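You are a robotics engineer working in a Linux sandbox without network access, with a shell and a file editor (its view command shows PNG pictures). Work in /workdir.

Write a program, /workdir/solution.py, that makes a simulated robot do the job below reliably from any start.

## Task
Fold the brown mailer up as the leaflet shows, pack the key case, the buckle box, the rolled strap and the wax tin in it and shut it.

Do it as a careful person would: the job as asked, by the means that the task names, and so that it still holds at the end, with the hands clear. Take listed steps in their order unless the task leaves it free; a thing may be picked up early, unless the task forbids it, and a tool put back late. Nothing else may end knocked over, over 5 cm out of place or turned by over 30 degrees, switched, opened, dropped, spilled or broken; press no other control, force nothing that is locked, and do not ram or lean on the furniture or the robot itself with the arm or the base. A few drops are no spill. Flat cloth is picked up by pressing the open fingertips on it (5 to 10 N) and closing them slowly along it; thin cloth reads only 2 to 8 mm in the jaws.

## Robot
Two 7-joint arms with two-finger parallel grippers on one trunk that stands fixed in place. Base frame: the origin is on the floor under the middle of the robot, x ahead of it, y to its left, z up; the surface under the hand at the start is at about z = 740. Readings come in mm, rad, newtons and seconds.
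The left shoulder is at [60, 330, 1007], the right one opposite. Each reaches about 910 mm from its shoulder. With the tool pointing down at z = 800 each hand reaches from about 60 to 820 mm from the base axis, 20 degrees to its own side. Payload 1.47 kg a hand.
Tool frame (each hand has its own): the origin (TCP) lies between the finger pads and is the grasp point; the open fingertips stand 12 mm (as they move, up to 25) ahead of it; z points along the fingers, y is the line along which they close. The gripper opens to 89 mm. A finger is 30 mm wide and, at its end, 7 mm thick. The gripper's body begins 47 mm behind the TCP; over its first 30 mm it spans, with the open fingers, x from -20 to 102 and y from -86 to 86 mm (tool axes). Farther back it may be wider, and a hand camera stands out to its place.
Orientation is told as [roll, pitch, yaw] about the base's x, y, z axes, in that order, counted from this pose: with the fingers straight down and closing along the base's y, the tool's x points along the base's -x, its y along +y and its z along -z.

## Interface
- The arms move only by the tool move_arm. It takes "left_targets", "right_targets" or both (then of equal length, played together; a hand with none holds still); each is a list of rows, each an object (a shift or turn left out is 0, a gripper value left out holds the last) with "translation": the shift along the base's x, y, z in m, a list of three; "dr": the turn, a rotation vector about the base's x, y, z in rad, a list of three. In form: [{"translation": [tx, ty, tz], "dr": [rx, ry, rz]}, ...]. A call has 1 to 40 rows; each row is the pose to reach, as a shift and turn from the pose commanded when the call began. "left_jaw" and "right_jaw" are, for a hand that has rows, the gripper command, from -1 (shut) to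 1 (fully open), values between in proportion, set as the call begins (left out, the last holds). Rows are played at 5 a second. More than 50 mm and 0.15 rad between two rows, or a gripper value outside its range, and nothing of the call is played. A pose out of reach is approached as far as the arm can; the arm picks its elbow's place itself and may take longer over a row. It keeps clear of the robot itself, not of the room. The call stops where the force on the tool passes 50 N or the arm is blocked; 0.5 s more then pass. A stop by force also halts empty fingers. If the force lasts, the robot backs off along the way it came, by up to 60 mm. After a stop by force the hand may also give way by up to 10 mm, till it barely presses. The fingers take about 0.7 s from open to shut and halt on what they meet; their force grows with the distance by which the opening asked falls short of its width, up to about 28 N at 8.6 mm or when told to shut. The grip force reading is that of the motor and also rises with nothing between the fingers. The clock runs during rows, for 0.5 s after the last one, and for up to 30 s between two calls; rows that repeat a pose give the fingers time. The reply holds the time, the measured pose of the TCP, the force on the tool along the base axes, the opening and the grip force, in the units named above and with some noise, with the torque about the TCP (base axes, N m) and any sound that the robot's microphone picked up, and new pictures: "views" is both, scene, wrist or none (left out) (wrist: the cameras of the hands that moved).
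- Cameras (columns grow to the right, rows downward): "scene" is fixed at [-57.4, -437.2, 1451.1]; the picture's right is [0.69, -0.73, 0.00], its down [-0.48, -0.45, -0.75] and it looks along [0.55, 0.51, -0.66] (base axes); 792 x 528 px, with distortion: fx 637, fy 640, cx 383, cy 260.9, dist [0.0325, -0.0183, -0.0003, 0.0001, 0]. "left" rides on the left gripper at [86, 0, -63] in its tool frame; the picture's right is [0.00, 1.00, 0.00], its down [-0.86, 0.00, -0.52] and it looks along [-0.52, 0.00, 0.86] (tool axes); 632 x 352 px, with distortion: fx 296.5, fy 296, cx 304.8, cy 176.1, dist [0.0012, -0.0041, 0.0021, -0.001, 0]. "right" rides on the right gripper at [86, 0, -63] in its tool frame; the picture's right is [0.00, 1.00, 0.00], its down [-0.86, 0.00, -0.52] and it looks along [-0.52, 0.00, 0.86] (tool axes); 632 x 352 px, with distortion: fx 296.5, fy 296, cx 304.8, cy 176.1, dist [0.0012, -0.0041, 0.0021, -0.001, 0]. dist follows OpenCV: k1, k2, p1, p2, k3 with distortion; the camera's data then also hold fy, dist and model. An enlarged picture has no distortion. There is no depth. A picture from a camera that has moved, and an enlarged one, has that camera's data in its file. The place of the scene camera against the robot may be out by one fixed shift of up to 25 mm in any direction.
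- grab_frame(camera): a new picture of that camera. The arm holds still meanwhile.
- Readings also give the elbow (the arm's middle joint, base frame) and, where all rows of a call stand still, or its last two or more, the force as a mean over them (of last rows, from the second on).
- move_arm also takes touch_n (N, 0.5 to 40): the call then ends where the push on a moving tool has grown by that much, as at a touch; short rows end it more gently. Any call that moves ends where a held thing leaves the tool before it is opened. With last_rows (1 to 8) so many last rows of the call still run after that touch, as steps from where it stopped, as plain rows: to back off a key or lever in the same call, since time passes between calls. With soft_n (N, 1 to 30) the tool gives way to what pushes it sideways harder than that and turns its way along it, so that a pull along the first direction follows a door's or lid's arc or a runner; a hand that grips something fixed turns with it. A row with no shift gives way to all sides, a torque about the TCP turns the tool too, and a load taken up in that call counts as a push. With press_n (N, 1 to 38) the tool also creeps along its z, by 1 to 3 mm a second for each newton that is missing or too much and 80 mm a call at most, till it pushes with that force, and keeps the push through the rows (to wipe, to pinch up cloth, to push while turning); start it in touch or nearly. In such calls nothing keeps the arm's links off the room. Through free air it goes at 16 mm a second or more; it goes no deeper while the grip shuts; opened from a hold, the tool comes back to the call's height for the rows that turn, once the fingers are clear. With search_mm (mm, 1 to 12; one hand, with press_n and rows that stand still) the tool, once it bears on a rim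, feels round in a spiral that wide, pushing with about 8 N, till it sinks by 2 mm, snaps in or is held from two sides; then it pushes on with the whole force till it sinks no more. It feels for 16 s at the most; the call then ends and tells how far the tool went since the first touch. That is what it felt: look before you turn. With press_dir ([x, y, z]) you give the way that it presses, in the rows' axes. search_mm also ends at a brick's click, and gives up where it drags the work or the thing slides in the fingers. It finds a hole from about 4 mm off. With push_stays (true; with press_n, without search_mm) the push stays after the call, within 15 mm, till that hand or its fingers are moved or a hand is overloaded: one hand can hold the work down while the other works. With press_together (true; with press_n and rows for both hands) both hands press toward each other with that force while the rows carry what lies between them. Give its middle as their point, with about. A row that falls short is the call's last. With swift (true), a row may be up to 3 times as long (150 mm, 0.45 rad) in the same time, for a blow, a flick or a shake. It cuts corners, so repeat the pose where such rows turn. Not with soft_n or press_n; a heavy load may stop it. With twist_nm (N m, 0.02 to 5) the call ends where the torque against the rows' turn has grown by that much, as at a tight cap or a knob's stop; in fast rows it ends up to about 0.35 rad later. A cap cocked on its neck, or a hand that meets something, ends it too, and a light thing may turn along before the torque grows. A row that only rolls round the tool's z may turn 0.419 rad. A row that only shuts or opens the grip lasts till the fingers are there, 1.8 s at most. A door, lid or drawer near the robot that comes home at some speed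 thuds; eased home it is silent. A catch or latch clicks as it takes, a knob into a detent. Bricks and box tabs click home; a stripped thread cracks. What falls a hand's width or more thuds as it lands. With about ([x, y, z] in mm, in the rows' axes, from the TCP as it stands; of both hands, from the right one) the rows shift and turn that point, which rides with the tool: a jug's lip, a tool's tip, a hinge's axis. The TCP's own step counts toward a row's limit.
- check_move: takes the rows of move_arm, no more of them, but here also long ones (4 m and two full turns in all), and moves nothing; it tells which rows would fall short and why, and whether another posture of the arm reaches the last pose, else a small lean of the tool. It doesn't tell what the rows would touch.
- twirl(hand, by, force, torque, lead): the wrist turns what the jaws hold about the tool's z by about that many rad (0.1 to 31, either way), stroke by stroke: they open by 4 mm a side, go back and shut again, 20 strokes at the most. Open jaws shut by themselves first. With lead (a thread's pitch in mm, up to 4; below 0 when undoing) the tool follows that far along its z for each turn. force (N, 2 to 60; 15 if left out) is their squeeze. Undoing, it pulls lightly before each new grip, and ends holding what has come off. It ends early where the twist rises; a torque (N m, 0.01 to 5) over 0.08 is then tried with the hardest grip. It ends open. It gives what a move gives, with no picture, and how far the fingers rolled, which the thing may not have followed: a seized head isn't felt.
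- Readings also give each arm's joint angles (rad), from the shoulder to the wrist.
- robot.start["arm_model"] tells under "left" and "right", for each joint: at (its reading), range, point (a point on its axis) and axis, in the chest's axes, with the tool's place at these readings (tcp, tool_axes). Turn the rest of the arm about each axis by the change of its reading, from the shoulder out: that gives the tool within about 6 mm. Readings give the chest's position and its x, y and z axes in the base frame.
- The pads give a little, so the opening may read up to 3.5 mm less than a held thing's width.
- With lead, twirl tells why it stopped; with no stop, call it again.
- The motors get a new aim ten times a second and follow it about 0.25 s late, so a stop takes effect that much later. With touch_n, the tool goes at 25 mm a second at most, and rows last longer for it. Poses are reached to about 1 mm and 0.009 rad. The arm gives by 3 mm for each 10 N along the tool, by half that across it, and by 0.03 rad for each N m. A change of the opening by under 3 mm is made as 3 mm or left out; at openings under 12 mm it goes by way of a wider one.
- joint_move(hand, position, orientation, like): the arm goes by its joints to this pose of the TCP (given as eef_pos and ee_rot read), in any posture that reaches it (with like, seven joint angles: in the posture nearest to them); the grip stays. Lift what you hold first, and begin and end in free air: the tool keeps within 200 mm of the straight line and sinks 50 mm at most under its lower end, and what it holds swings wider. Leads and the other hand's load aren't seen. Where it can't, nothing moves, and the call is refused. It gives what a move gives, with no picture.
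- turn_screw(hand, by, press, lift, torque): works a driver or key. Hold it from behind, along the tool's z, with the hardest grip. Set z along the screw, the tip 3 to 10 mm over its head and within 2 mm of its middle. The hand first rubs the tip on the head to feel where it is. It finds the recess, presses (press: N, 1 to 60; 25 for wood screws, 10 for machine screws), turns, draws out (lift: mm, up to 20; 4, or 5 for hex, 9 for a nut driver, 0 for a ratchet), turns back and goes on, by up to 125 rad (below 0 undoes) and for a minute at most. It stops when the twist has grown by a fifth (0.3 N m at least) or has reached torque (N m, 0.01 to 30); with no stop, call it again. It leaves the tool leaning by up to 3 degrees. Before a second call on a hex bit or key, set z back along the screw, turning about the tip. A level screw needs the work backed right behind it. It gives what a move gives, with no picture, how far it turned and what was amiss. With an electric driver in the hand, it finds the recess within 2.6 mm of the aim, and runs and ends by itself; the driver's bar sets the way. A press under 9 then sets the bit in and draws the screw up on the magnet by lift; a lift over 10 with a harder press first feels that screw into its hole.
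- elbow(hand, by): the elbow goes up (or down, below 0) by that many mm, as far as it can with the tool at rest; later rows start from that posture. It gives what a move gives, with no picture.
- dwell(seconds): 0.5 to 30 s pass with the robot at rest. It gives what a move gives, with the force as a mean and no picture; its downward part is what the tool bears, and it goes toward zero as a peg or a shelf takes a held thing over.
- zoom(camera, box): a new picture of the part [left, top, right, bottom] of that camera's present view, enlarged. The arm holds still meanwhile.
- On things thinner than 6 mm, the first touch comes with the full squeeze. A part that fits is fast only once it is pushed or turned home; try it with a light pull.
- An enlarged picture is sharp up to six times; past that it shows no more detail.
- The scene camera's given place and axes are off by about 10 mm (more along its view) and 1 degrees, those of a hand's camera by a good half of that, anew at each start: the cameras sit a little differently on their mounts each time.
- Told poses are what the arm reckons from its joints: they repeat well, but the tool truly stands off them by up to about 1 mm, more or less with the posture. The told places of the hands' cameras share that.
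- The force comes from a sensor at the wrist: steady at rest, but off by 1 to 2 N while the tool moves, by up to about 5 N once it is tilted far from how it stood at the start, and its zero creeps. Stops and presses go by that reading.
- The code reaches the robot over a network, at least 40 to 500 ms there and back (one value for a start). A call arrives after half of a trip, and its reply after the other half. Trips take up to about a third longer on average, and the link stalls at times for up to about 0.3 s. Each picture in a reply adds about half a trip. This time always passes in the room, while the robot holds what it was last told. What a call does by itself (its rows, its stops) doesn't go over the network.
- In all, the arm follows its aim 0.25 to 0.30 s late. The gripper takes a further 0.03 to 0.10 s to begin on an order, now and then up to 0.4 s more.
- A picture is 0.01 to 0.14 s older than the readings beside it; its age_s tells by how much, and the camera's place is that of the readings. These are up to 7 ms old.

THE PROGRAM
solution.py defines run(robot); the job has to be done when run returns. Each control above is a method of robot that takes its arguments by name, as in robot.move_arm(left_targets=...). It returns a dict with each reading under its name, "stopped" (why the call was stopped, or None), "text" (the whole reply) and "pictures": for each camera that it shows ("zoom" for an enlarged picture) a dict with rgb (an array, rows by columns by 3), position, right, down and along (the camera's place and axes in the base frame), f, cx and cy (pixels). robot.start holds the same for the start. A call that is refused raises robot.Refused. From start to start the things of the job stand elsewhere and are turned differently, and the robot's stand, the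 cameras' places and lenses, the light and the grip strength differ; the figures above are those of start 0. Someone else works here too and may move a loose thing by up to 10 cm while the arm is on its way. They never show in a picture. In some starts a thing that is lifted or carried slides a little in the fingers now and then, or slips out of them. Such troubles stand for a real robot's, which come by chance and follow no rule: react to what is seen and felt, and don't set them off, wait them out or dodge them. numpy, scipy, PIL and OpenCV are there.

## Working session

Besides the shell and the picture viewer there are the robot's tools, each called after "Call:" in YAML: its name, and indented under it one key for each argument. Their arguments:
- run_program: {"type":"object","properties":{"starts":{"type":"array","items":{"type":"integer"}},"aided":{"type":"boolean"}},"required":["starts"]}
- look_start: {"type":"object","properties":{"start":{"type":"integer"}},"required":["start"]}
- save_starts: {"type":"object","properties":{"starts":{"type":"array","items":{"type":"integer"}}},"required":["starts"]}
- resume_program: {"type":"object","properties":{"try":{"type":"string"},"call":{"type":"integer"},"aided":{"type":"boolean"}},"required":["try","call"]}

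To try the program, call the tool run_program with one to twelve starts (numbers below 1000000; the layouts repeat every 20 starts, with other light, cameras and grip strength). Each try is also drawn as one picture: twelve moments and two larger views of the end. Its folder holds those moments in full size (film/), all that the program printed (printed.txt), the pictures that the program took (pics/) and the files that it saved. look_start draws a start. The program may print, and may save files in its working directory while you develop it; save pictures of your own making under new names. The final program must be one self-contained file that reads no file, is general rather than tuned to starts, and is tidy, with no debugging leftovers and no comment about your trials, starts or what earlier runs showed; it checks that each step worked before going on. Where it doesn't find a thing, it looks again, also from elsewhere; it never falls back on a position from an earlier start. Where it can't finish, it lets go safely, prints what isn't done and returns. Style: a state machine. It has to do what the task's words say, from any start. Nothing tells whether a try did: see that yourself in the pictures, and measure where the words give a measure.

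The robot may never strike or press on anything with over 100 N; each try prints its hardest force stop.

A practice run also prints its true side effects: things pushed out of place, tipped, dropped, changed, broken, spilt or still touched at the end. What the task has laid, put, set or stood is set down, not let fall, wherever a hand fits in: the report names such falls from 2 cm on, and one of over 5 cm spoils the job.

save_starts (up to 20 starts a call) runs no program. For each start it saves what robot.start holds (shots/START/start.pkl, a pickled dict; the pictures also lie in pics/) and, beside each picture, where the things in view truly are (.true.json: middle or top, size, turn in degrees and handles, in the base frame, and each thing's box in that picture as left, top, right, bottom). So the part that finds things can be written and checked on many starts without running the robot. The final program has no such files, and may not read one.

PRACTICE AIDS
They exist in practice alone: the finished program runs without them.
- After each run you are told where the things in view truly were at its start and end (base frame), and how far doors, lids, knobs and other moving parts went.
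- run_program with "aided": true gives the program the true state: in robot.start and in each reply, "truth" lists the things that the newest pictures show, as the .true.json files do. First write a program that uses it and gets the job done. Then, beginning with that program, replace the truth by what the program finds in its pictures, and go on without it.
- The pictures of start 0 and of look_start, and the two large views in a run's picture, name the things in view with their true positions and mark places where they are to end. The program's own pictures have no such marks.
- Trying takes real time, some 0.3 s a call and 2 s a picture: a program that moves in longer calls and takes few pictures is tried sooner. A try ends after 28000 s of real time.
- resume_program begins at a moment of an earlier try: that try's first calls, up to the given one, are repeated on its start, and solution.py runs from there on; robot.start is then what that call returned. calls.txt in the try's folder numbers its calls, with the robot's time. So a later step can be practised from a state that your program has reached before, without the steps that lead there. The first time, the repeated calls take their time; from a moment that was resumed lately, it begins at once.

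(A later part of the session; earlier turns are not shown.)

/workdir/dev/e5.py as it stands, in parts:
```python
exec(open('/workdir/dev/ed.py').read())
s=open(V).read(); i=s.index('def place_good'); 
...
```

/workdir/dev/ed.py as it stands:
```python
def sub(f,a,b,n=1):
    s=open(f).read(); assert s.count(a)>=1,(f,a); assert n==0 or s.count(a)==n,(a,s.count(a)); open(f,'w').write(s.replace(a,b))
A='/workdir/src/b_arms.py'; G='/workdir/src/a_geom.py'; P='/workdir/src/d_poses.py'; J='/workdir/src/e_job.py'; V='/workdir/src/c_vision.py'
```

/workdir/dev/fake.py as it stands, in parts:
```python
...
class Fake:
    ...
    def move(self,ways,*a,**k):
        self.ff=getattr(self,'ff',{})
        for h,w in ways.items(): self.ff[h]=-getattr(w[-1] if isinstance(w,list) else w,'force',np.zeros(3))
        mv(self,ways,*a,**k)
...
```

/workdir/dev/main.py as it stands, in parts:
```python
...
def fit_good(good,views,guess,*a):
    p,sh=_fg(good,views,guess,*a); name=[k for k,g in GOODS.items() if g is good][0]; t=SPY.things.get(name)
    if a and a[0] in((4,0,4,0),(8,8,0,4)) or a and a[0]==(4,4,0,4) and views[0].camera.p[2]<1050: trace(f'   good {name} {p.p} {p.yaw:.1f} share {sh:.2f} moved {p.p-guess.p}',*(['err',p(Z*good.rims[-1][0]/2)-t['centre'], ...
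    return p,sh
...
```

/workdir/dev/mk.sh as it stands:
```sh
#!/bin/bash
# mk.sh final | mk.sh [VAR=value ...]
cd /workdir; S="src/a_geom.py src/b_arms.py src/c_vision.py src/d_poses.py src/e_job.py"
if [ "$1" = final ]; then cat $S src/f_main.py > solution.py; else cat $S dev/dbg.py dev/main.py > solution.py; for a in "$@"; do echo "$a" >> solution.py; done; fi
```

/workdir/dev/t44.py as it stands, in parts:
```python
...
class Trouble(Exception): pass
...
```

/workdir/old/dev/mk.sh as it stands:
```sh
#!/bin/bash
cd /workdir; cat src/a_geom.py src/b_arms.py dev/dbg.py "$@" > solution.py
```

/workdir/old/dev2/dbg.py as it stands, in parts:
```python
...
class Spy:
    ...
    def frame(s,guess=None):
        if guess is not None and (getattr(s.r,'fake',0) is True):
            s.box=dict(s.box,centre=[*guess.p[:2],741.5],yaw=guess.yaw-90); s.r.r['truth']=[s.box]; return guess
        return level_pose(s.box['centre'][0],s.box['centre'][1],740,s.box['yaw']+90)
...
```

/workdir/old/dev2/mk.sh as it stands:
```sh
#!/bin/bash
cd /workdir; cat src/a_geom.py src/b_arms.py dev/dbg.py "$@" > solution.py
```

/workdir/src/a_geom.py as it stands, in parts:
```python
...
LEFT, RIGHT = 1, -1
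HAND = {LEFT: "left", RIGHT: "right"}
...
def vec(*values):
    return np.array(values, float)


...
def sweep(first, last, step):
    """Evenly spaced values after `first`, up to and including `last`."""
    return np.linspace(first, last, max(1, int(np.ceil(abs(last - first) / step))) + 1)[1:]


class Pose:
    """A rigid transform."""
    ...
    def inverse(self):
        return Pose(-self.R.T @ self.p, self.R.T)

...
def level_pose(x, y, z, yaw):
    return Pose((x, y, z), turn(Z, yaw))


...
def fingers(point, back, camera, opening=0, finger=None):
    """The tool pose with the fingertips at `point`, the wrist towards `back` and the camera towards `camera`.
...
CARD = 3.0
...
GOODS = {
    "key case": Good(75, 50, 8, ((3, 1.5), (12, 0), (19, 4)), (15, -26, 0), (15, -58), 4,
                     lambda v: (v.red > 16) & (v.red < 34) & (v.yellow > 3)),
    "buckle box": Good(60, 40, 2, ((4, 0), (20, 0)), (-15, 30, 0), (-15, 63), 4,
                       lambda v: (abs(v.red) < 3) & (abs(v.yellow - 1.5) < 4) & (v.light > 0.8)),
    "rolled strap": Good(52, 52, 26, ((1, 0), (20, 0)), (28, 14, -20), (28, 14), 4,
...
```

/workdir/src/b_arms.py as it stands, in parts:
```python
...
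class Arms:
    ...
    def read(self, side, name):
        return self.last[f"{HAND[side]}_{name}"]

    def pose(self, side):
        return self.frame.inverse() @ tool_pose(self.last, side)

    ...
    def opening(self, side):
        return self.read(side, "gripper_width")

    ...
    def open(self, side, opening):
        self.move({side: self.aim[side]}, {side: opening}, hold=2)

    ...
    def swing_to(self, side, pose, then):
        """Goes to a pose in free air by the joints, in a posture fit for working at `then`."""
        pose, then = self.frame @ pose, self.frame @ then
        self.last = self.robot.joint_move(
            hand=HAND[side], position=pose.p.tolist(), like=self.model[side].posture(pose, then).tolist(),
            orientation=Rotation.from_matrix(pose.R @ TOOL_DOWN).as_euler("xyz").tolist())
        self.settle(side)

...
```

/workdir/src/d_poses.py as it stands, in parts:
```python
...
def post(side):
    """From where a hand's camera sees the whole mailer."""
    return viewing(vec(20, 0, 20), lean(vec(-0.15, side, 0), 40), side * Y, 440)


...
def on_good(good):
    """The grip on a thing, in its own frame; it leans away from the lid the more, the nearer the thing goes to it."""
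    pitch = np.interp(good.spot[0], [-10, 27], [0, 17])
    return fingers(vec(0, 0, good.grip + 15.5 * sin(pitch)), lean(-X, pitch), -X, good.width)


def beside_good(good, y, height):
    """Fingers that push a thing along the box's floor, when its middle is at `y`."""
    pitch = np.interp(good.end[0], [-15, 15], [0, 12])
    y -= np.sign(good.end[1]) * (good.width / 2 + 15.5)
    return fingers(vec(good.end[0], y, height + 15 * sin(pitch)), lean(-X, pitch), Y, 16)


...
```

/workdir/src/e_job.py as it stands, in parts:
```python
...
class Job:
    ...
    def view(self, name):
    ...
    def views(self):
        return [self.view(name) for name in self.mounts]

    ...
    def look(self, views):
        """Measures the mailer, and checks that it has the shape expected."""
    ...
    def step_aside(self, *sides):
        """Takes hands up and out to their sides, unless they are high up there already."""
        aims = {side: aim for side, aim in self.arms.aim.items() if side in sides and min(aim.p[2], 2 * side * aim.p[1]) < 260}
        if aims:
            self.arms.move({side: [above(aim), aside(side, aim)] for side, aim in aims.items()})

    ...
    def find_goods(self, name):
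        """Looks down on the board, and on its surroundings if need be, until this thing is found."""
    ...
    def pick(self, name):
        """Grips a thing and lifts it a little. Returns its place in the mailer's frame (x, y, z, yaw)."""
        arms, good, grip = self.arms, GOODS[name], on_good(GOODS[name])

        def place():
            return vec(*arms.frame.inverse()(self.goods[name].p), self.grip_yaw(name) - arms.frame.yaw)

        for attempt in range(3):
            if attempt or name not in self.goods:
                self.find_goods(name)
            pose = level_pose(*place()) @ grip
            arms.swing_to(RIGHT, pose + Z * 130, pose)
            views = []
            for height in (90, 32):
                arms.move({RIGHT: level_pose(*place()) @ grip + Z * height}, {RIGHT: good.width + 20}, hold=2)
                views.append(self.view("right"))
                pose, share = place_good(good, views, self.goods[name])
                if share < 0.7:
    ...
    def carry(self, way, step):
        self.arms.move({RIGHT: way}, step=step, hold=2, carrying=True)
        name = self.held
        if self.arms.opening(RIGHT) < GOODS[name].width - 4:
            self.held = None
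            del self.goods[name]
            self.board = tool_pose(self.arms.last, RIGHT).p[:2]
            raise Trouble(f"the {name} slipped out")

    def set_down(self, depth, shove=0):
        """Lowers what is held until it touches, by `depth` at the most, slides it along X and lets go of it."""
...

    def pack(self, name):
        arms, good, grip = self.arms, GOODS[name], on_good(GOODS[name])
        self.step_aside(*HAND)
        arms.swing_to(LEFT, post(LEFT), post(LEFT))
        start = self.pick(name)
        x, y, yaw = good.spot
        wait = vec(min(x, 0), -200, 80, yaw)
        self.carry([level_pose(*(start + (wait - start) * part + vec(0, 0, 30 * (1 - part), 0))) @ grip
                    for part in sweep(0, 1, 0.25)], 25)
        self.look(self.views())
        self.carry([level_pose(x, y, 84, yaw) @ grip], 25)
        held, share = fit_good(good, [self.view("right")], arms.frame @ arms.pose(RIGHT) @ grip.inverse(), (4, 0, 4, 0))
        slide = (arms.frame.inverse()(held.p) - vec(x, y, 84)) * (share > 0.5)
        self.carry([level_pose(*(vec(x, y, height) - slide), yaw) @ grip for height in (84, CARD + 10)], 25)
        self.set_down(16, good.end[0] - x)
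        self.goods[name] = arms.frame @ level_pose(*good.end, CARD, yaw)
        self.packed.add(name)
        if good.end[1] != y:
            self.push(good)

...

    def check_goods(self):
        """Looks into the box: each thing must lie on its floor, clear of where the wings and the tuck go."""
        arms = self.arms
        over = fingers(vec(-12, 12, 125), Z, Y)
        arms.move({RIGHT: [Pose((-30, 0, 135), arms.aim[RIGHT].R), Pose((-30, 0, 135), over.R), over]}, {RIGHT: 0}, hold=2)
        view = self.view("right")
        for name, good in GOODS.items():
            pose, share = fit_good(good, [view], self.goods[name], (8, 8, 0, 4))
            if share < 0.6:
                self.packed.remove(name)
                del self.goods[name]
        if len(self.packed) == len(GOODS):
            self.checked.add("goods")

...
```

```bash
cd /workdir && python3 - <<'EOF'
exec(open('/workdir/dev/ed.py').read())
s=open(J).read()
a=s.index('    def pack(self, name):'); b=s.index('    def check_goods(self):')
s=s[:a]+'''    def bring(self, name):
        """Takes a thing into the box, allowing for how far it has slid in the fingers."""
        arms, good, grip = self.arms, GOODS[name], on_good(GOODS[name])
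        start = self.pick(name)
        x, y, yaw = good.spot
        wait = vec(min(x, 0), -200, 80, yaw)
        self.carry([level_pose(*(start + (wait - start) * part + vec(0, 0, 30 * (1 - part), 0))) @ grip
                    for part in sweep(0, 1, 0.25)], 25)
        self.look(self.views())
        self.carry([level_pose(x, y, 84, yaw) @ grip], 25)
        held, share = fit_good(good, [self.view("right")], arms.frame @ arms.pose(RIGHT) @ grip.inverse(), (4, 0, 4, 0))
        slide = (arms.frame.inverse()(held.p) - vec(x, y, 84)) * (share > 0.5)
        self.carry([level_pose(*(vec(x, y, height) - slide), yaw) @ grip for height in (84, CARD + 10)], 25)
        self.set_down(16, good.end[0] - x)
        self.goods[name] = arms.frame @ level_pose(good.end[0], y, CARD, yaw)

    def pack(self, name):
        arms, good = self.arms, GOODS[name]
        self.step_aside(*HAND)
        arms.swing_to(LEFT, post(LEFT), post(LEFT))
        if name not in self.goods:
            self.find_goods(name)
        if (abs(arms.frame.inverse()(self.goods[name].p)[:2]) > (64, 100)).any():  # unless it has fallen in
            self.bring(name)
        self.packed.add(name)
        if good.end[1] != good.spot[1]:
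            self.push(name)

    def push(self, name):
        """Pushes a thing towards its side of the box."""
        arms, good, high = self.arms, GOODS[name], vec(-30, 0, 130)
        end, way = good.end[1], np.sign(good.end[1])
        start = partial(beside_good, good, arms.frame.inverse()(self.goods[name].p)[1] - way * 6)
        arms.move({RIGHT: [Pose(high, arms.aim[RIGHT].R), Pose(high, start(0).R), start(32)]}, {RIGHT: 16}, hold=1)
        arms.move({RIGHT: start(6)}, step=4, touch_n=5)
        if arms.pose(RIGHT).p[2] > start(12).p[2]:
            raise Trouble(f"the fingers found no room beside the {name}")
        arms.move({RIGHT: beside_good(good, end, 6)}, step=4, hold=2)
        arms.move({RIGHT: [beside_good(good, end - way * 5, height) for height in (6, 100)]}, step=25)
        self.goods[name] = arms.frame @ level_pose(*good.end, CARD, 0)

'''+s[b:]
open(J,'w').write(s)
sub(J,'''            if attempt or name not in self.goods:
''','''            if attempt:
''')
sub(J,'''        if self.arms.opening(RIGHT) < GOODS[name].width - 4:
''','''        if self.arms.opening(RIGHT) < GOODS[name].width - 4 or "held thing left" in (self.arms.last["stopped"] or ""):
''')
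sub(J,'''        """Looks into the box: each thing must lie on its floor, clear of where the wings and the tuck go."""''','''        """Looks into the box: each thing must be seen on its floor."""''')
sub(J,'''            pose, share = fit_good(good, [view], self.goods[name], (8, 8, 0, 4))
            if share < 0.6:
''','''            if fit_good(good, [view], self.goods[name], (8, 8, 0, 4))[1] < 0.3:
''')
EOF
dev/mk.sh GIVEUP=6 && OMP_NUM_THREADS=1 python3 dev/fake.py 3 2>&1 | tail -5
```

```text
end check the box call 497 t 991 shorts []
left min [-0.9, -0.8, -0.5, 1.4, -0.7, -0.0, -1.8] max [0.7, 0.8, 1.3, 3.1, 1.7, 1.5, 2.2]
right min [-0.1, -0.2, -1.2, 0.8, -0.6, -0.4, -2.9] max [1.9, 1.2, 0.4, 2.6, 1.4, 1.8, 2.6]
```

Call:
run_program:
  starts: [60,61,64,67,68,69,72,73,74,75,76,77]
  aided: true

```text
start 60: the program ran to its end; ended at 1138 s after 529 calls; force stops 0; side effects: none; picture: runs/062_start60/film.png
truly, at the start (base frame, mm): brown mailer middle [453.0, 189.0, 741.0], turned -72.0 degrees; key case middle [448.0, -215.0, 758.0], turned -54.0 degrees; brown mailer inside top [456.0, 190.0, 743.0], turned -72.0 degrees; buckle box middle [373.0, -268.0, 759.0], turned -54.0 degrees; rolled strap middle [430.0, -346.0, 759.0], turned -54.0 degrees; wax tin middle [508.0, -297.0, 758.0], turned -54.0 degrees; spares board middle [432.0, -280.0, 744.0], turned -54.0 degrees; brown mailer right outer wall middle [494.0, 61.0, 741.0], turned to 0.0 degrees (shut 90.0, open 0.0); brown mailer right front ear middle [403.0, 38.0, 741.0], turned to -0.0 degrees (shut 90.0, open 0.0); brown mailer right wall top middle [505.0, 28.0, 741.0], turned to 0.0 degrees (shut 90.0, open 0.0); brown mailer front wall middle [362.0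, 160.0, 741.0], turned to 0.0 degrees (shut 90.0, open 0.0); brown mailer right inner wall middle [516.0, -5.0, 741.0], turned to 0.0 degrees (shut 90.0, open 0.0); brown mailer right back ear middle [582.0, 96.0, 741.0], turned to 0.0 degrees (shut 90.0, open 0.0); brown mailer back wall middle [544.0, 219.0, 741.0], turned to -0.0 degrees (shut 90.0, open 0.0); brown mailer left outer wall middle [411.0, 318.0, 741.0], turned to 0.0 degrees (shut 90.0, open 0.0); lining middle [429.0, -556.0, 755.0], its own corners [[391.0, -586.0, 741.0], [341.0, -519.0, 741.0], [392.0, -517.0, 768.0], [511.0, -631.0, 741.0]], 31% lying open
truly, at the end (base frame, mm): brown mailer right wall top middle [529.0, 51.0, 804.0], turned to 90.8 degrees (shut 90.0, open 0.0); brown mailer left wall top middle [452.0, 236.0, 805.0], turned to 89.1 degrees (shut 90.0, open 0.0); brown mailer right lid wing middle [526.0, 58.0, 779.0], turned to 89.0 degrees (shut 90.0, open 0.0); brown mailer right outer wall middle [530.0, 48.0, 773.0], turned to 89.6 degrees (shut 90.0, open 0.0); brown mailer left lid wing middle [455.0, 229.0, 779.0], turned to 89.0 degrees (shut 90.0, open 0.0); brown mailer right inner wall middle [528.0, 55.0, 773.0], turned to 88.5 degrees (shut 90.0, open 0.0); brown mailer left outer wall middle [451.0, 239.0, 773.0], turned to 89.6 degrees (shut 90.0, open 0.0); brown mailer left inner wall middle [454.0, 233.0, 774.0], turned to 90.3 degrees (shut 90.0, open 0.0); brown mailer lid middle [491.0, 144.0, 802.0], turned to 90.9 degrees (shut 90.0, open 0.0); brown mailer front wall middle [431.0, 119.0, 773.0], turned to 89.1 degrees (shut 90.0, open 0.0); brown mailer tuck flap middle [434.0, 120.0, 772.0], turned to 88.7 degrees (shut 90.0, open 0.0); brown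 mailer back wall middle [549.0, 168.0, 773.0], turned to 91.2 degrees (shut 90.0, open 0.0); spares board middle [432.0, -280.0, 744.0], turned -54.0 degrees; mailer leaflet middle [858.0, 157.0, 873.0], turned -107.0 degrees
truly, parts that move: brown mailer right outer wall turns from 90 (shut) to 0 (open) degrees: 0 at the start, 0 to 90.4 on the way, 89.6 at the end; brown mailer right front ear turns from 90 (shut) to 0 (open) degrees: -0 at the start, -38.9 to 141.6 on the way, 89.6 at the end; brown mailer right wall top turns from 90 (shut) to 0 (open) degrees: 0 at the start, -0.7 to 99.1 on the way, 90.8 at the end; brown mailer front wall turns from 90 (shut) to 0 (open) degrees: 0 at the start, 0 to 151 on the way, 89.1 at the end; brown mailer right inner wall turns from 90 (shut) to 0 (open) degrees: 0 at the start, 0 to 109.2 on the way, 88.5 at the end; brown mailer right back ear turns from 90 (shut) to 0 (open) degrees: 0 at the start, -1.6 to 138.3 on the way, 89.6 at the end; brown mailer back wall turns from 90 (shut) to 0 (open) degrees: -0 at the start, -0 to 101.3 on the way, 91.2 at the end; brown mailer left outer wall turns from 90 (shut) to 0 (open) degrees: 0 at the start, -0.2 to 91.3 on the way, 89.6 at the end
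end check the box call 529 t 1138 shorts []

start 61: the program ran to its end; ended at 1293 s after 632 calls; force stops 0; side effects: none; picture: runs/062_start61/film.png
truly, at the start (base frame, mm): brown mailer middle [551.0, 246.0, 741.0], turned -128.0 degrees; key case middle [620.0, -257.0, 758.0], turned 160.0 degrees; brown mailer inside top [554.0, 243.0, 743.0], turned -128.0 degrees; buckle box middle [653.0, -171.0, 759.0], turned 160.0 degrees; rolled strap middle [562.0, -138.0, 759.0], turned 160.0 degrees; wax tin middle [525.0, -223.0, 758.0], turned 160.0 degrees; brown mailer right outer wall middle [467.0, 139.0, 741.0], turned to 0.0 degrees (shut 90.0, open 0.0); brown mailer right wall top middle [446.0, 112.0, 741.0], turned to 0.0 degrees (shut 90.0, open 0.0); brown mailer right front ear middle [397.0, 203.0, 741.0], turned to -0.0 degrees (shut 90.0, open 0.0); brown mailer right back ear middle [546.0, 86.0, 741.0], turned to 0.0 degrees (shut 90.0, open 0.0); brown mailer right inner wall middle [425.0, 85.0, 741.0], turned to 0.0 degrees (shut 90.0, open 0.0); brown mailer front wall middle [476.0, 304.0, 741.0], turned to 0.0 degrees (shut 90.0, open 0.0); brown mailer back wall middle [626.0, 187.0, 741.0], turned to -0.0 degrees (shut 90.0, open 0.0); spares board middle [597.0, -193.0, 744.0], turned 160.0 degrees; brown mailer right lid wing middle [630.0, 37.0, 741.0], turned to 0.0 degrees (shut 90.0, open 0.0); brown mailer lid middle [700.0, 129.0, 741.0], turned to 0.0 degrees (shut 90.0, open 0.0)
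truly, at the end (base frame, mm): brown mailer left wall top middle [450.0, 236.0, 805.0], turned to 89.3 degrees (shut 90.0, open 0.0); brown mailer right wall top middle [532.0, 53.0, 805.0], turned to 87.2 degrees (shut 90.0, open 0.0); brown mailer left lid wing middle [452.0, 229.0, 779.0], turned to 89.0 degrees (shut 90.0, open 0.0); brown mailer right lid wing middle [528.0, 60.0, 779.0], turned to 89.0 degrees (shut 90.0, open 0.0); brown mailer left outer wall middle [448.0, 239.0, 773.0], turned to 89.6 degrees (shut 90.0, open 0.0); brown mailer right outer wall middle [533.0, 50.0, 773.0], turned to 89.6 degrees (shut 90.0, open 0.0); brown mailer left inner wall middle [451.0, 232.0, 774.0], turned to 90.1 degrees (shut 90.0, open 0.0); brown mailer right inner wall middle [530.0, 56.0, 774.0], turned to 92.2 degrees (shut 90.0, open 0.0); brown mailer lid middle [491.0, 144.0, 803.0], turned to 90.3 degrees (shut 90.0, open 0.0); brown mailer tuck flap middle [435.0, 119.0, 773.0], turned to 89.3 degrees (shut 90.0, open 0.0); brown mailer front wall middle [432.0, 118.0, 773.0], turned to 89.1 degrees (shut 90.0, open 0.0); brown mailer back wall middle [548.0, 170.0, 773.0], turned to 91.2 degrees (shut 90.0, open 0.0); spares board middle [597.0, -193.0, 744.0], turned 160.0 degrees
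truly, parts that move: brown mailer right outer wall turns from 90 (shut) to 0 (open) degrees: 0 at the start, 0 to 90.4 on the way, 89.6 at the end; brown mailer right wall top turns from 90 (shut) to 0 (open) degrees: 0 at the start, -0.7 to 99.4 on the way, 87.2 at the end; brown mailer right front ear turns from 90 (shut) to 0 (open) degrees: -0 at the start, -30.4 to 139.6 on the way, 89.6 at the end; brown mailer right back ear turns from 90 (shut) to 0 (open) degrees: 0 at the start, -0.9 to 137.7 on the way, 89.6 at the end; brown mailer right inner wall turns from 90 (shut) to 0 (open) degrees: 0 at the start, 0 to 108.9 on the way, 92.2 at the end; brown mailer front wall turns from 90 (shut) to 0 (open) degrees: 0 at the start, 0 to 149 on the way, 89.1 at the end; brown mailer back wall turns from 90 (shut) to 0 (open) degrees: -0 at the start, -0 to 100.2 on the way, 91.2 at the end; brown mailer right lid wing turns from 90 (shut) to 0 (open) degrees: 0 at the start, -0.6 to 100.1 on the way, 89 at the end
[212] lift the left side: the finger slipped off the edge
[245] lift the left side: the finger slipped off the edge
[279] lift the left side: the finger slipped off the edge
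end check the box call 632 t 1293 shorts []

start 64: the program ran to its end; ended at 1046 s after 557 calls; force stops 0; side effects: none; picture: runs/062_start64/film.png
truly, at the start (base frame, mm): brown mailer middle [400.0, 254.0, 741.0], turned -88.0 degrees; key case middle [279.0, -162.0, 758.0], turned 13.0 degrees; brown mailer inside top [404.0, 254.0, 743.0], turned -88.0 degrees; buckle box middle [298.0, -252.0, 759.0], turned 13.0 degrees; rolled strap middle [392.0, -230.0, 759.0], turned 13.0 degrees; wax tin middle [377.0, -139.0, 758.0], turned 13.0 degrees; brown mailer right back ear middle [499.0, 129.0, 741.0], turned to 0.0 degrees (shut 90.0, open 0.0); brown mailer right outer wall middle [405.0, 119.0, 741.0], turned to 0.0 degrees (shut 90.0, open 0.0); brown mailer right wall top middle [406.0, 84.0, 741.0], turned to 0.0 degrees (shut 90.0, open 0.0); brown mailer back wall middle [496.0, 257.0, 741.0], turned to -0.0 degrees (shut 90.0, open 0.0); brown mailer right inner wall middle [407.0, 50.0, 741.0], turned to 0.0 degrees (shut 90.0, open 0.0); brown mailer right lid wing middle [595.0, 145.0, 741.0], turned to 0.0 degrees (shut 90.0, open 0.0); brown mailer lid middle [590.0, 260.0, 741.0], turned to 0.0 degrees (shut 90.0, open 0.0); brown mailer right front ear middle [311.0, 122.0, 741.0], turned to -0.0 degrees (shut 90.0, open 0.0); brown mailer front wall middle [305.0, 251.0, 741.0], turned to 0.0 degrees (shut 90.0, open 0.0); spares board middle [333.0, -203.0, 744.0], turned 13.0 degrees
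truly, at the end (base frame, mm): brown mailer right wall top middle [531.0, 55.0, 804.0], turned to 91.8 degrees (shut 90.0, open 0.0); brown mailer left wall top middle [453.0, 239.0, 805.0], turned to 89.3 degrees (shut 90.0, open 0.0); brown mailer right lid wing middle [528.0, 62.0, 779.0], turned to 89.0 degrees (shut 90.0, open 0.0); brown mailer left lid wing middle [456.0, 232.0, 779.0], turned to 89.0 degrees (shut 90.0, open 0.0); brown mailer right outer wall middle [533.0, 52.0, 773.0], turned to 89.6 degrees (shut 90.0, open 0.0); brown mailer left outer wall middle [452.0, 242.0, 773.0], turned to 89.6 degrees (shut 90.0, open 0.0); brown mailer right inner wall middle [530.0, 58.0, 773.0], turned to 87.6 degrees (shut 90.0, open 0.0); brown mailer left inner wall middle [454.0, 236.0, 774.0], turned to 90.1 degrees (shut 90.0, open 0.0); brown mailer lid middle [492.0, 147.0, 802.0], turned to 90.9 degrees (shut 90.0, open 0.0); brown mailer front wall middle [433.0, 122.0, 773.0], turned to 89.2 degrees (shut 90.0, open 0.0); brown mailer tuck flap middle [436.0, 123.0, 772.0], turned to 88.7 degrees (shut 90.0, open 0.0); brown mailer back wall middle [550.0, 172.0, 773.0], turned to 91.2 degrees (shut 90.0, open 0.0); spares board middle [333.0, -203.0, 744.0], turned 13.0 degrees
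truly, parts that move: brown mailer right back ear turns from 90 (shut) to 0 (open) degrees: 0 at the start, -0.7 to 138 on the way, 89.6 at the end; brown mailer right outer wall turns from 90 (shut) to 0 (open) degrees: 0 at the start, 0 to 90.4 on the way, 89.6 at the end; brown mailer right wall top turns from 90 (shut) to 0 (open) degrees: 0 at the start, -0.7 to 98.9 on the way, 91.8 at the end; brown mailer back wall turns from 90 (shut) to 0 (open) degrees: -0 at the start, -0 to 100 on the way, 91.2 at the end; brown mailer right inner wall turns from 90 (shut) to 0 (open) degrees: 0 at the start, 0 to 110.1 on the way, 87.6 at the end; brown mailer right lid wing turns from 90 (shut) to 0 (open) degrees: 0 at the start, -0.1 to 99.7 on the way, 89 at the end; brown mailer lid turns from 90 (shut) to 0 (open) degrees: 0 at the start, -17.3 to 90.9 on the way, 90.9 at the end; brown mailer right front ear turns from 90 (shut) to 0 (open) degrees: -0 at the start, -33 to 139 on the way, 89.6 at the end
end check the box call 557 t 1046 shorts []

start 67: the program ran to its end; ended at 1056 s after 493 calls; force stops 0; side effects: none; picture: runs/062_start67/film.png
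truly, at the start (base frame, mm): brown mailer middle [381.0, 316.0, 741.0], turned -76.0 degrees; key case middle [564.0, -195.0, 758.0], turned -159.0 degrees; brown mailer inside top [385.0, 317.0, 743.0], turned -76.0 degrees; buckle box middle [533.0, -109.0, 759.0], turned -159.0 degrees; rolled strap middle [442.0, -143.0, 759.0], turned -159.0 degrees; wax tin middle [470.0, -232.0, 758.0], turned -159.0 degrees; spares board middle [505.0, -162.0, 744.0], turned -159.0 degrees; brown mailer right back ear middle [503.0, 213.0, 741.0], turned to 0.0 degrees (shut 90.0, open 0.0); brown mailer right outer wall middle [413.0, 184.0, 741.0], turned to 0.0 degrees (shut 90.0, open 0.0); brown mailer right wall top middle [421.0, 151.0, 741.0], turned to 0.0 degrees (shut 90.0, open 0.0); brown mailer back wall middle [474.0, 338.0, 741.0], turned to -0.0 degrees (shut 90.0, open 0.0); brown mailer right inner wall middle [429.0, 117.0, 741.0], turned to 0.0 degrees (shut 90.0, open 0.0); brown mailer right lid wing middle [594.0, 248.0, 741.0], turned to 0.0 degrees (shut 90.0, open 0.0); brown mailer right front ear middle [320.0, 168.0, 741.0], turned to -0.0 degrees (shut 90.0, open 0.0); brown mailer lid middle [565.0, 360.0, 741.0], turned to 0.0 degrees (shut 90.0, open 0.0); brown mailer front wall middle [288.0, 293.0, 741.0], turned to 0.0 degrees (shut 90.0, open 0.0)
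truly, at the end (base frame, mm): brown mailer middle [500.0, 147.0, 741.0], turned -68.0 degrees; key case middle [540.0, 100.0, 752.0], turned 24.0 degrees; brown mailer inside top [504.0, 149.0, 743.0], turned -68.0 degrees; buckle box middle [464.0, 201.0, 753.0], turned 22.0 degrees; rolled strap middle [522.0, 171.0, 753.0], turned -131.0 degrees; wax tin middle [483.0, 145.0, 752.0], turned -114.0 degrees; brown mailer left lid wing middle [518.0, 278.0, 868.0], turned to 1.1 degrees (shut 90.0, open 0.0); brown mailer right lid wing middle [604.0, 64.0, 868.0], turned to 0.0 degrees (shut 90.0, open 0.0); brown mailer tuck flap middle [562.0, 172.0, 957.0], turned to 0.1 degrees (shut 90.0, open 0.0); brown mailer left wall top middle [463.0, 240.0, 805.0], turned to 87.8 degrees (shut 90.0, open 0.0); brown mailer right wall top middle [538.0, 54.0, 805.0], turned to 87.7 degrees (shut 90.0, open 0.0); brown mailer lid middle [561.0, 171.0, 867.0], turned to 0.1 degrees (shut 90.0, open 0.0); brown mailer left outer wall middle [462.0, 243.0, 773.0], turned to 89.6 degrees (shut 90.0, open 0.0); brown mailer right outer wall middle [539.0, 51.0, 773.0], turned to 89.6 degrees (shut 90.0, open 0.0); brown mailer left inner wall middle [465.0, 237.0, 774.0], turned to 91.6 degrees (shut 90.0, open 0.0); brown mailer right inner wall middle [536.0, 58.0, 774.0], turned to 91.6 degrees (shut 90.0, open 0.0)
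truly, parts that move: brown mailer right back ear turns from 90 (shut) to 0 (open) degrees: 0 at the start, -1.8 to 137.9 on the way, 89.6 at the end; brown mailer right outer wall turns from 90 (shut) to 0 (open) degrees: 0 at the start, 0 to 90.4 on the way, 89.6 at the end; brown mailer right wall top turns from 90 (shut) to 0 (open) degrees: 0 at the start, -0.7 to 99.6 on the way, 87.7 at the end; brown mailer back wall turns from 90 (shut) to 0 (open) degrees: -0 at the start, -0 to 102.1 on the way, 89.4 at the end; brown mailer right inner wall turns from 90 (shut) to 0 (open) degrees: 0 at the start, 0 to 109.4 on the way, 91.6 at the end; brown mailer right lid wing turns from 90 (shut) to 0 (open) degrees: 0 at the start, 0 to 0 on the way, 0 at the end; brown mailer right front ear turns from 90 (shut) to 0 (open) degrees: -0 at the start, -39.7 to 139.9 on the way, 89.6 at the end; brown mailer lid turns from 90 (shut) to 0 (open) degrees: 0 at the start, -2 to 14.7 on the way, 0.1 at the end
[444] fold the wings in: the mailer is not as expected
[464] fold the wings in: the mailer is not as expected
[479] fold the wings in: the mailer is not as expected
[492] fold the wings in: the mailer is not as expected
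Not done: fold the wings in, fold the tuck, shut the lid, check the box
end fold the wings in call 493 t 1056 shorts []

start 68: the program ran to its end; ended at 1237 s after 599 calls; force stops 1, the hardest at 50 N; side effects: none; picture: runs/062_start68/film.png
truly, at the start (base frame, mm): brown mailer middle [403.0, 235.0, 741.0], turned -115.0 degrees; key case middle [460.0, -157.0, 758.0], turned -87.0 degrees; brown mailer inside top [407.0, 233.0, 743.0], turned -115.0 degrees; buckle box middle [368.0, -159.0, 759.0], turned -87.0 degrees; rolled strap middle [372.0, -256.0, 759.0], turned -87.0 degrees; wax tin middle [465.0, -258.0, 758.0], turned -87.0 degrees; brown mailer back wall middle [490.0, 195.0, 741.0], turned to -0.0 degrees (shut 90.0, open 0.0); brown mailer right back ear middle [434.0, 79.0, 741.0], turned to 0.0 degrees (shut 90.0, open 0.0); brown mailer right outer wall middle [346.0, 113.0, 741.0], turned to 0.0 degrees (shut 90.0, open 0.0); brown mailer right wall top middle [331.0, 81.0, 741.0], turned to 0.0 degrees (shut 90.0, open 0.0); brown mailer right lid wing middle [527.0, 50.0, 741.0], turned to 0.0 degrees (shut 90.0, open 0.0); brown mailer lid middle [575.0, 155.0, 741.0], turned to 0.0 degrees (shut 90.0, open 0.0); brown mailer right inner wall middle [317.0, 50.0, 741.0], turned to 0.0 degrees (shut 90.0, open 0.0); spares board middle [410.0, -202.0, 744.0], turned -87.0 degrees; brown mailer front wall middle [317.0, 275.0, 741.0], turned to 0.0 degrees (shut 90.0, open 0.0); brown mailer right front ear middle [263.0, 158.0, 741.0], turned to -0.0 degrees (shut 90.0, open 0.0)
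truly, at the end (base frame, mm): brown mailer left wall top middle [452.0, 239.0, 805.0], turned to 89.7 degrees (shut 90.0, open 0.0); brown mailer right wall top middle [530.0, 54.0, 805.0], turned to 88.6 degrees (shut 90.0, open 0.0); brown mailer left lid wing middle [455.0, 232.0, 780.0], turned to 89.0 degrees (shut 90.0, open 0.0); brown mailer right lid wing middle [527.0, 61.0, 780.0], turned to 89.0 degrees (shut 90.0, open 0.0); brown mailer left outer wall middle [451.0, 242.0, 773.0], turned to 89.6 degrees (shut 90.0, open 0.0); brown mailer right outer wall middle [532.0, 51.0, 773.0], turned to 89.6 degrees (shut 90.0, open 0.0); brown mailer left inner wall middle [454.0, 236.0, 774.0], turned to 89.7 degrees (shut 90.0, open 0.0); brown mailer right inner wall middle [529.0, 58.0, 774.0], turned to 90.7 degrees (shut 90.0, open 0.0); brown mailer lid middle [492.0, 147.0, 803.0], turned to 89.9 degrees (shut 90.0, open 0.0); brown mailer tuck flap middle [435.0, 123.0, 774.0], turned to 89.7 degrees (shut 90.0, open 0.0); brown mailer front wall middle [432.0, 122.0, 773.0], turned to 89.1 degrees (shut 90.0, open 0.0); brown mailer back wall middle [550.0, 171.0, 773.0], turned to 91.2 degrees (shut 90.0, open 0.0); spares board middle [410.0, -202.0, 744.0], turned -87.0 degrees
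truly, parts that move: brown mailer back wall turns from 90 (shut) to 0 (open) degrees: -0 at the start, -0 to 102.1 on the way, 91.2 at the end; brown mailer right back ear turns from 90 (shut) to 0 (open) degrees: 0 at the start, -1.8 to 138.1 on the way, 89.6 at the end; brown mailer right outer wall turns from 90 (shut) to 0 (open) degrees: 0 at the start, 0 to 90.4 on the way, 89.6 at the end; brown mailer right wall top turns from 90 (shut) to 0 (open) degrees: 0 at the start, -0.7 to 99.6 on the way, 88.6 at the end; brown mailer right lid wing turns from 90 (shut) to 0 (open) degrees: 0 at the start, -0.2 to 100.2 on the way, 89 at the end; brown mailer lid turns from 90 (shut) to 0 (open) degrees: 0 at the start, -18.5 to 89.9 on the way, 89.9 at the end; brown mailer right inner wall turns from 90 (shut) to 0 (open) degrees: 0 at the start, -0.8 to 107.9 on the way, 90.7 at the end; brown mailer front wall turns from 90 (shut) to 0 (open) degrees: 0 at the start, 0 to 149.7 on the way, 89.1 at the end
[211] lift the left side: the finger slipped off the edge
[274] lift the right side: the finger slipped off the edge
end check the box call 599 t 1237 shorts []

start 69: the program ran to its end; ended at 705 s after 379 calls; force stops 0; side effects: none; picture: runs/062_start69/film.png
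truly, at the start (base frame, mm): brown mailer middle [350.0, 283.0, 741.0], turned -58.0 degrees; key case middle [510.0, -146.0, 758.0], turned -135.0 degrees; brown mailer inside top [353.0, 285.0, 743.0], turned -58.0 degrees; buckle box middle [447.0, -79.0, 759.0], turned -135.0 degrees; rolled strap middle [378.0, -147.0, 759.0], turned -135.0 degrees; wax tin middle [439.0, -217.0, 758.0], turned -135.0 degrees; brown mailer right outer wall middle [422.0, 169.0, 741.0], turned to 0.0 degrees (shut 90.0, open 0.0); brown mailer right wall top middle [441.0, 140.0, 741.0], turned to 0.0 degrees (shut 90.0, open 0.0); brown mailer right back ear middle [498.0, 225.0, 741.0], turned to 0.0 degrees (shut 90.0, open 0.0); brown mailer right inner wall middle [459.0, 111.0, 741.0], turned to 0.0 degrees (shut 90.0, open 0.0); brown mailer right front ear middle [339.0, 124.0, 741.0], turned to -0.0 degrees (shut 90.0, open 0.0); brown mailer back wall middle [431.0, 334.0, 741.0], turned to -0.0 degrees (shut 90.0, open 0.0); spares board middle [443.0, -139.0, 744.0], turned -135.0 degrees; brown mailer front wall middle [269.0, 232.0, 741.0], turned to 0.0 degrees (shut 90.0, open 0.0); brown mailer right lid wing middle [573.0, 288.0, 741.0], turned to 0.0 degrees (shut 90.0, open 0.0); brown mailer lid middle [510.0, 385.0, 741.0], turned to -0.0 degrees (shut 90.0, open 0.0)
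truly, at the end (base frame, mm): brown mailer middle [471.0, 209.0, 741.0], turned -73.0 degrees; key case middle [513.0, -144.0, 758.0], turned -136.0 degrees; brown mailer inside top [475.0, 210.0, 743.0], turned -73.0 degrees; buckle box middle [451.0, -76.0, 759.0], turned -136.0 degrees; rolled strap middle [381.0, -143.0, 759.0], turned -136.0 degrees; wax tin middle [440.0, -214.0, 758.0], turned -136.0 degrees; brown mailer lid middle [565.0, 238.0, 862.0], turned to 5.7 degrees (shut 90.0, open 0.0); brown mailer tuck flap middle [584.0, 244.0, 950.0], turned to -0.0 degrees (shut 90.0, open 0.0); brown mailer right lid wing middle [599.0, 128.0, 863.0], turned to 0.0 degrees (shut 90.0, open 0.0); brown mailer right back ear middle [547.0, 123.0, 779.0], turned to 79.5 degrees (shut 90.0, open 0.0); brown mailer right front ear middle [466.0, 98.0, 774.0], turned to 80.5 degrees (shut 90.0, open 0.0); brown mailer front wall middle [408.0, 189.0, 773.0], turned to 86.0 degrees (shut 90.0, open 0.0); brown mailer back wall middle [542.0, 231.0, 772.0], turned to 71.4 degrees (shut 90.0, open 0.0); brown mailer right inner wall middle [531.0, 14.0, 742.0], turned to 0.4 degrees (shut 90.0, open 0.0); brown mailer right wall top middle [521.0, 47.0, 742.0], turned to -0.5 degrees (shut 90.0, open 0.0); brown mailer left lid wing middle [530.0, 348.0, 863.0], turned to 1.1 degrees (shut 90.0, open 0.0)
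truly, parts that move: brown mailer right outer wall turns from 90 (shut) to 0 (open) degrees: 0 at the start, -0.1 to 0.3 on the way, 0.3 at the end; brown mailer right wall top turns from 90 (shut) to 0 (open) degrees: 0 at the start, -0.7 to 0.1 on the way, -0.5 at the end; brown mailer right back ear turns from 90 (shut) to 0 (open) degrees: 0 at the start, -0.6 to 137.9 on the way, 79.5 at the end; brown mailer right inner wall turns from 90 (shut) to 0 (open) degrees: 0 at the start, 0 to 0.8 on the way, 0.4 at the end; brown mailer right front ear turns from 90 (shut) to 0 (open) degrees: -0 at the start, -40.5 to 139.8 on the way, 80.5 at the end; brown mailer back wall turns from 90 (shut) to 0 (open) degrees: -0 at the start, -0 to 98.9 on the way, 71.4 at the end; brown mailer front wall turns from 90 (shut) to 0 (open) degrees: 0 at the start, 0 to 151.4 on the way, 86 at the end; brown mailer right lid wing turns from 90 (shut) to 0 (open) degrees: 0 at the start, 0 to 0 on the way, 0 at the end
[209] lift the left side: the finger slipped off the edge
[244] lift the left side: the finger slipped off the edge
[277] lift the right side: the finger slipped off the edge
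[310] lift the right side: the finger slipped off the edge
[343] lift the right side: the finger slipped off the edge
[376] lift the right side: the finger slipped off the edge
Not done: roll the left side in, tip the lid back, roll the right side in, place it for packing, pack the key case, pack the buckle box, pack the rolled strap, pack the wax tin, check the goods, fold the wings in, fold the tuck, shut the lid, check the box
end lift the right side call 379 t 705 shorts []

start 72: the program ran to its end; ended at 1174 s after 596 calls; force stops 1, the hardest at 50 N; side effects: none; picture: runs/062_start72/film.png
truly, at the start (base frame, mm): brown mailer middle [392.0, 213.0, 741.0], turned -108.0 degrees; key case middle [374.0, -121.0, 758.0], turned -13.0 degrees; brown mailer inside top [395.0, 212.0, 743.0], turned -108.0 degrees; buckle box middle [351.0, -210.0, 759.0], turned -13.0 degrees; rolled strap middle [446.0, -231.0, 759.0], turned -13.0 degrees; wax tin middle [472.0, -143.0, 758.0], turned -13.0 degrees; brown mailer back wall middle [483.0, 184.0, 741.0], turned to -0.0 degrees (shut 90.0, open 0.0); brown mailer left back ear middle [520.0, 307.0, 741.0], turned to 0.0 degrees (shut 90.0, open 0.0); spares board middle [404.0, -181.0, 744.0], turned -13.0 degrees; brown mailer left outer wall middle [433.0, 342.0, 741.0], turned to 0.0 degrees (shut 90.0, open 0.0); brown mailer lid middle [572.0, 156.0, 741.0], turned to 0.0 degrees (shut 90.0, open 0.0); brown mailer front wall middle [301.0, 242.0, 741.0], turned to 0.0 degrees (shut 90.0, open 0.0); brown mailer left wall top middle [443.0, 375.0, 741.0], turned to 0.0 degrees (shut 90.0, open 0.0); brown mailer right back ear middle [442.0, 62.0, 741.0], turned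 to 0.0 degrees (shut 90.0, open 0.0); brown mailer left lid wing middle [608.0, 265.0, 741.0], turned to 0.0 degrees (shut 90.0, open 0.0); brown mailer right outer wall middle [351.0, 85.0, 741.0], turned to 0.0 degrees (shut 90.0, open 0.0)
truly, at the end (base frame, mm): brown mailer right wall top middle [532.0, 51.0, 804.0], turned to 90.8 degrees (shut 90.0, open 0.0); brown mailer left wall top middle [453.0, 235.0, 805.0], turned to 88.9 degrees (shut 90.0, open 0.0); brown mailer right lid wing middle [529.0, 58.0, 779.0], turned to 89.0 degrees (shut 90.0, open 0.0); brown mailer right outer wall middle [533.0, 48.0, 773.0], turned to 89.6 degrees (shut 90.0, open 0.0); brown mailer left lid wing middle [456.0, 228.0, 779.0], turned to 89.0 degrees (shut 90.0, open 0.0); brown mailer right inner wall middle [530.0, 55.0, 773.0], turned to 88.6 degrees (shut 90.0, open 0.0); brown mailer left outer wall middle [452.0, 239.0, 773.0], turned to 89.6 degrees (shut 90.0, open 0.0); brown mailer left inner wall middle [455.0, 232.0, 774.0], turned to 90.4 degrees (shut 90.0, open 0.0); brown mailer lid middle [493.0, 143.0, 802.0], turned to 90.9 degrees (shut 90.0, open 0.0); brown mailer front wall middle [433.0, 118.0, 773.0], turned to 89.1 degrees (shut 90.0, open 0.0); brown mailer tuck flap middle [436.0, 119.0, 772.0], turned to 88.7 degrees (shut 90.0, open 0.0); brown mailer back wall middle [551.0, 168.0, 773.0], turned to 91.2 degrees (shut 90.0, open 0.0); spares board middle [404.0, -181.0, 744.0], turned -13.0 degrees
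truly, parts that move: brown mailer back wall turns from 90 (shut) to 0 (open) degrees: -0 at the start, -0 to 100.2 on the way, 91.2 at the end; brown mailer left back ear turns from 90 (shut) to 0 (open) degrees: 0 at the start, -0.9 to 137.7 on the way, 89.6 at the end; brown mailer left outer wall turns from 90 (shut) to 0 (open) degrees: 0 at the start, -0.2 to 91.5 on the way, 89.6 at the end; brown mailer lid turns from 90 (shut) to 0 (open) degrees: 0 at the start, -18.8 to 90.9 on the way, 90.9 at the end; brown mailer front wall turns from 90 (shut) to 0 (open) degrees: 0 at the start, 0 to 150.5 on the way, 89.1 at the end; brown mailer left wall top turns from 90 (shut) to 0 (open) degrees: 0 at the start, 0 to 97.7 on the way, 88.9 at the end; brown mailer right back ear turns from 90 (shut) to 0 (open) degrees: 0 at the start, -0.9 to 137.4 on the way, 89.6 at the end; brown mailer left lid wing turns from 90 (shut) to 0 (open) degrees: 0 at the start, 0 to 100.7 on the way, 89 at the end
[208] lift the left side: the finger slipped off the edge
[410] pack the key case: the key case is not to be seen
end check the box call 596 t 1174 shorts []

start 73: the program ran to its end; ended at 1195 s after 574 calls; force stops 0; side effects: none; picture: runs/062_start73/film.png
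truly, at the start (base frame, mm): brown mailer middle [380.0, 258.0, 741.0], turned -98.0 degrees; key case middle [446.0, -169.0, 758.0], turned 7.0 degrees; brown mailer inside top [384.0, 257.0, 743.0], turned -98.0 degrees; buckle box middle [456.0, -260.0, 759.0], turned 7.0 degrees; rolled strap middle [552.0, -248.0, 759.0], turned 7.0 degrees; wax tin middle [546.0, -156.0, 758.0], turned 7.0 degrees; brown mailer back wall middle [475.0, 244.0, 741.0], turned to -0.0 degrees (shut 90.0, open 0.0); brown mailer lid middle [568.0, 230.0, 741.0], turned to 0.0 degrees (shut 90.0, open 0.0); brown mailer right back ear middle [455.0, 117.0, 741.0], turned to 0.0 degrees (shut 90.0, open 0.0); brown mailer right lid wing middle [552.0, 116.0, 741.0], turned to 0.0 degrees (shut 90.0, open 0.0); brown mailer left back ear middle [492.0, 371.0, 741.0], turned to 0.0 degrees (shut 90.0, open 0.0); spares board middle [495.0, -215.0, 744.0], turned 7.0 degrees; brown mailer left lid wing middle [585.0, 345.0, 741.0], turned to 0.0 degrees (shut 90.0, open 0.0); brown mailer right outer wall middle [361.0, 124.0, 741.0], turned to 0.0 degrees (shut 90.0, open 0.0); brown mailer tuck flap middle [657.0, 217.0, 741.0], turned to -0.0 degrees (shut 90.0, open 0.0); brown mailer right wall top middle [356.0, 90.0, 741.0], turned to 0.0 degrees (shut 90.0, open 0.0)
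truly, at the end (base frame, mm): brown mailer right wall top middle [529.0, 52.0, 805.0], turned to 88.7 degrees (shut 90.0, open 0.0); brown mailer left wall top middle [449.0, 236.0, 805.0], turned to 89.3 degrees (shut 90.0, open 0.0); brown mailer right lid wing middle [525.0, 59.0, 779.0], turned to 89.0 degrees (shut 90.0, open 0.0); brown mailer left lid wing middle [452.0, 229.0, 779.0], turned to 89.0 degrees (shut 90.0, open 0.0); brown mailer right outer wall middle [530.0, 49.0, 773.0], turned to 89.6 degrees (shut 90.0, open 0.0); brown mailer left outer wall middle [448.0, 239.0, 773.0], turned to 89.6 degrees (shut 90.0, open 0.0); brown mailer right inner wall middle [527.0, 56.0, 774.0], turned to 90.7 degrees (shut 90.0, open 0.0); brown mailer left inner wall middle [451.0, 233.0, 774.0], turned to 90.1 degrees (shut 90.0, open 0.0); brown mailer lid middle [489.0, 144.0, 802.0], turned to 90.9 degrees (shut 90.0, open 0.0); brown mailer front wall middle [430.0, 119.0, 773.0], turned to 89.1 degrees (shut 90.0, open 0.0); brown mailer tuck flap middle [433.0, 120.0, 772.0], turned to 88.7 degrees (shut 90.0, open 0.0); brown mailer back wall middle [547.0, 169.0, 773.0], turned to 91.2 degrees (shut 90.0, open 0.0); spares board middle [495.0, -215.0, 744.0], turned 7.0 degrees; mailer leaflet middle [830.0, 208.0, 873.0], turned -98.0 degrees
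truly, parts that move: brown mailer back wall turns from 90 (shut) to 0 (open) degrees: -0 at the start, -0 to 101.5 on the way, 91.2 at the end; brown mailer lid turns from 90 (shut) to 0 (open) degrees: 0 at the start, -19.1 to 90.9 on the way, 90.9 at the end; brown mailer right back ear turns from 90 (shut) to 0 (open) degrees: 0 at the start, -1.6 to 137 on the way, 89.6 at the end; brown mailer right lid wing turns from 90 (shut) to 0 (open) degrees: 0 at the start, 0 to 100.3 on the way, 89 at the end; brown mailer left back ear turns from 90 (shut) to 0 (open) degrees: 0 at the start, -1.4 to 137.7 on the way, 89.6 at the end; brown mailer left lid wing turns from 90 (shut) to 0 (open) degrees: 0 at the start, -0.4 to 99.9 on the way, 89 at the end; brown mailer right outer wall turns from 90 (shut) to 0 (open) degrees: 0 at the start, 0 to 90.3 on the way, 89.6 at the end; brown mailer tuck flap turns from 90 (shut) to 0 (open) degrees: -0 at the start, -1.4 to 111.3 on the way, 88.7 at the end
[209] lift the left side: the finger slipped off the edge
end check the box call 574 t 1194 shorts []

start 74: the program ran to its end; ended at 1067 s after 532 calls; force stops 0; side effects: none; picture: runs/062_start74/film.png
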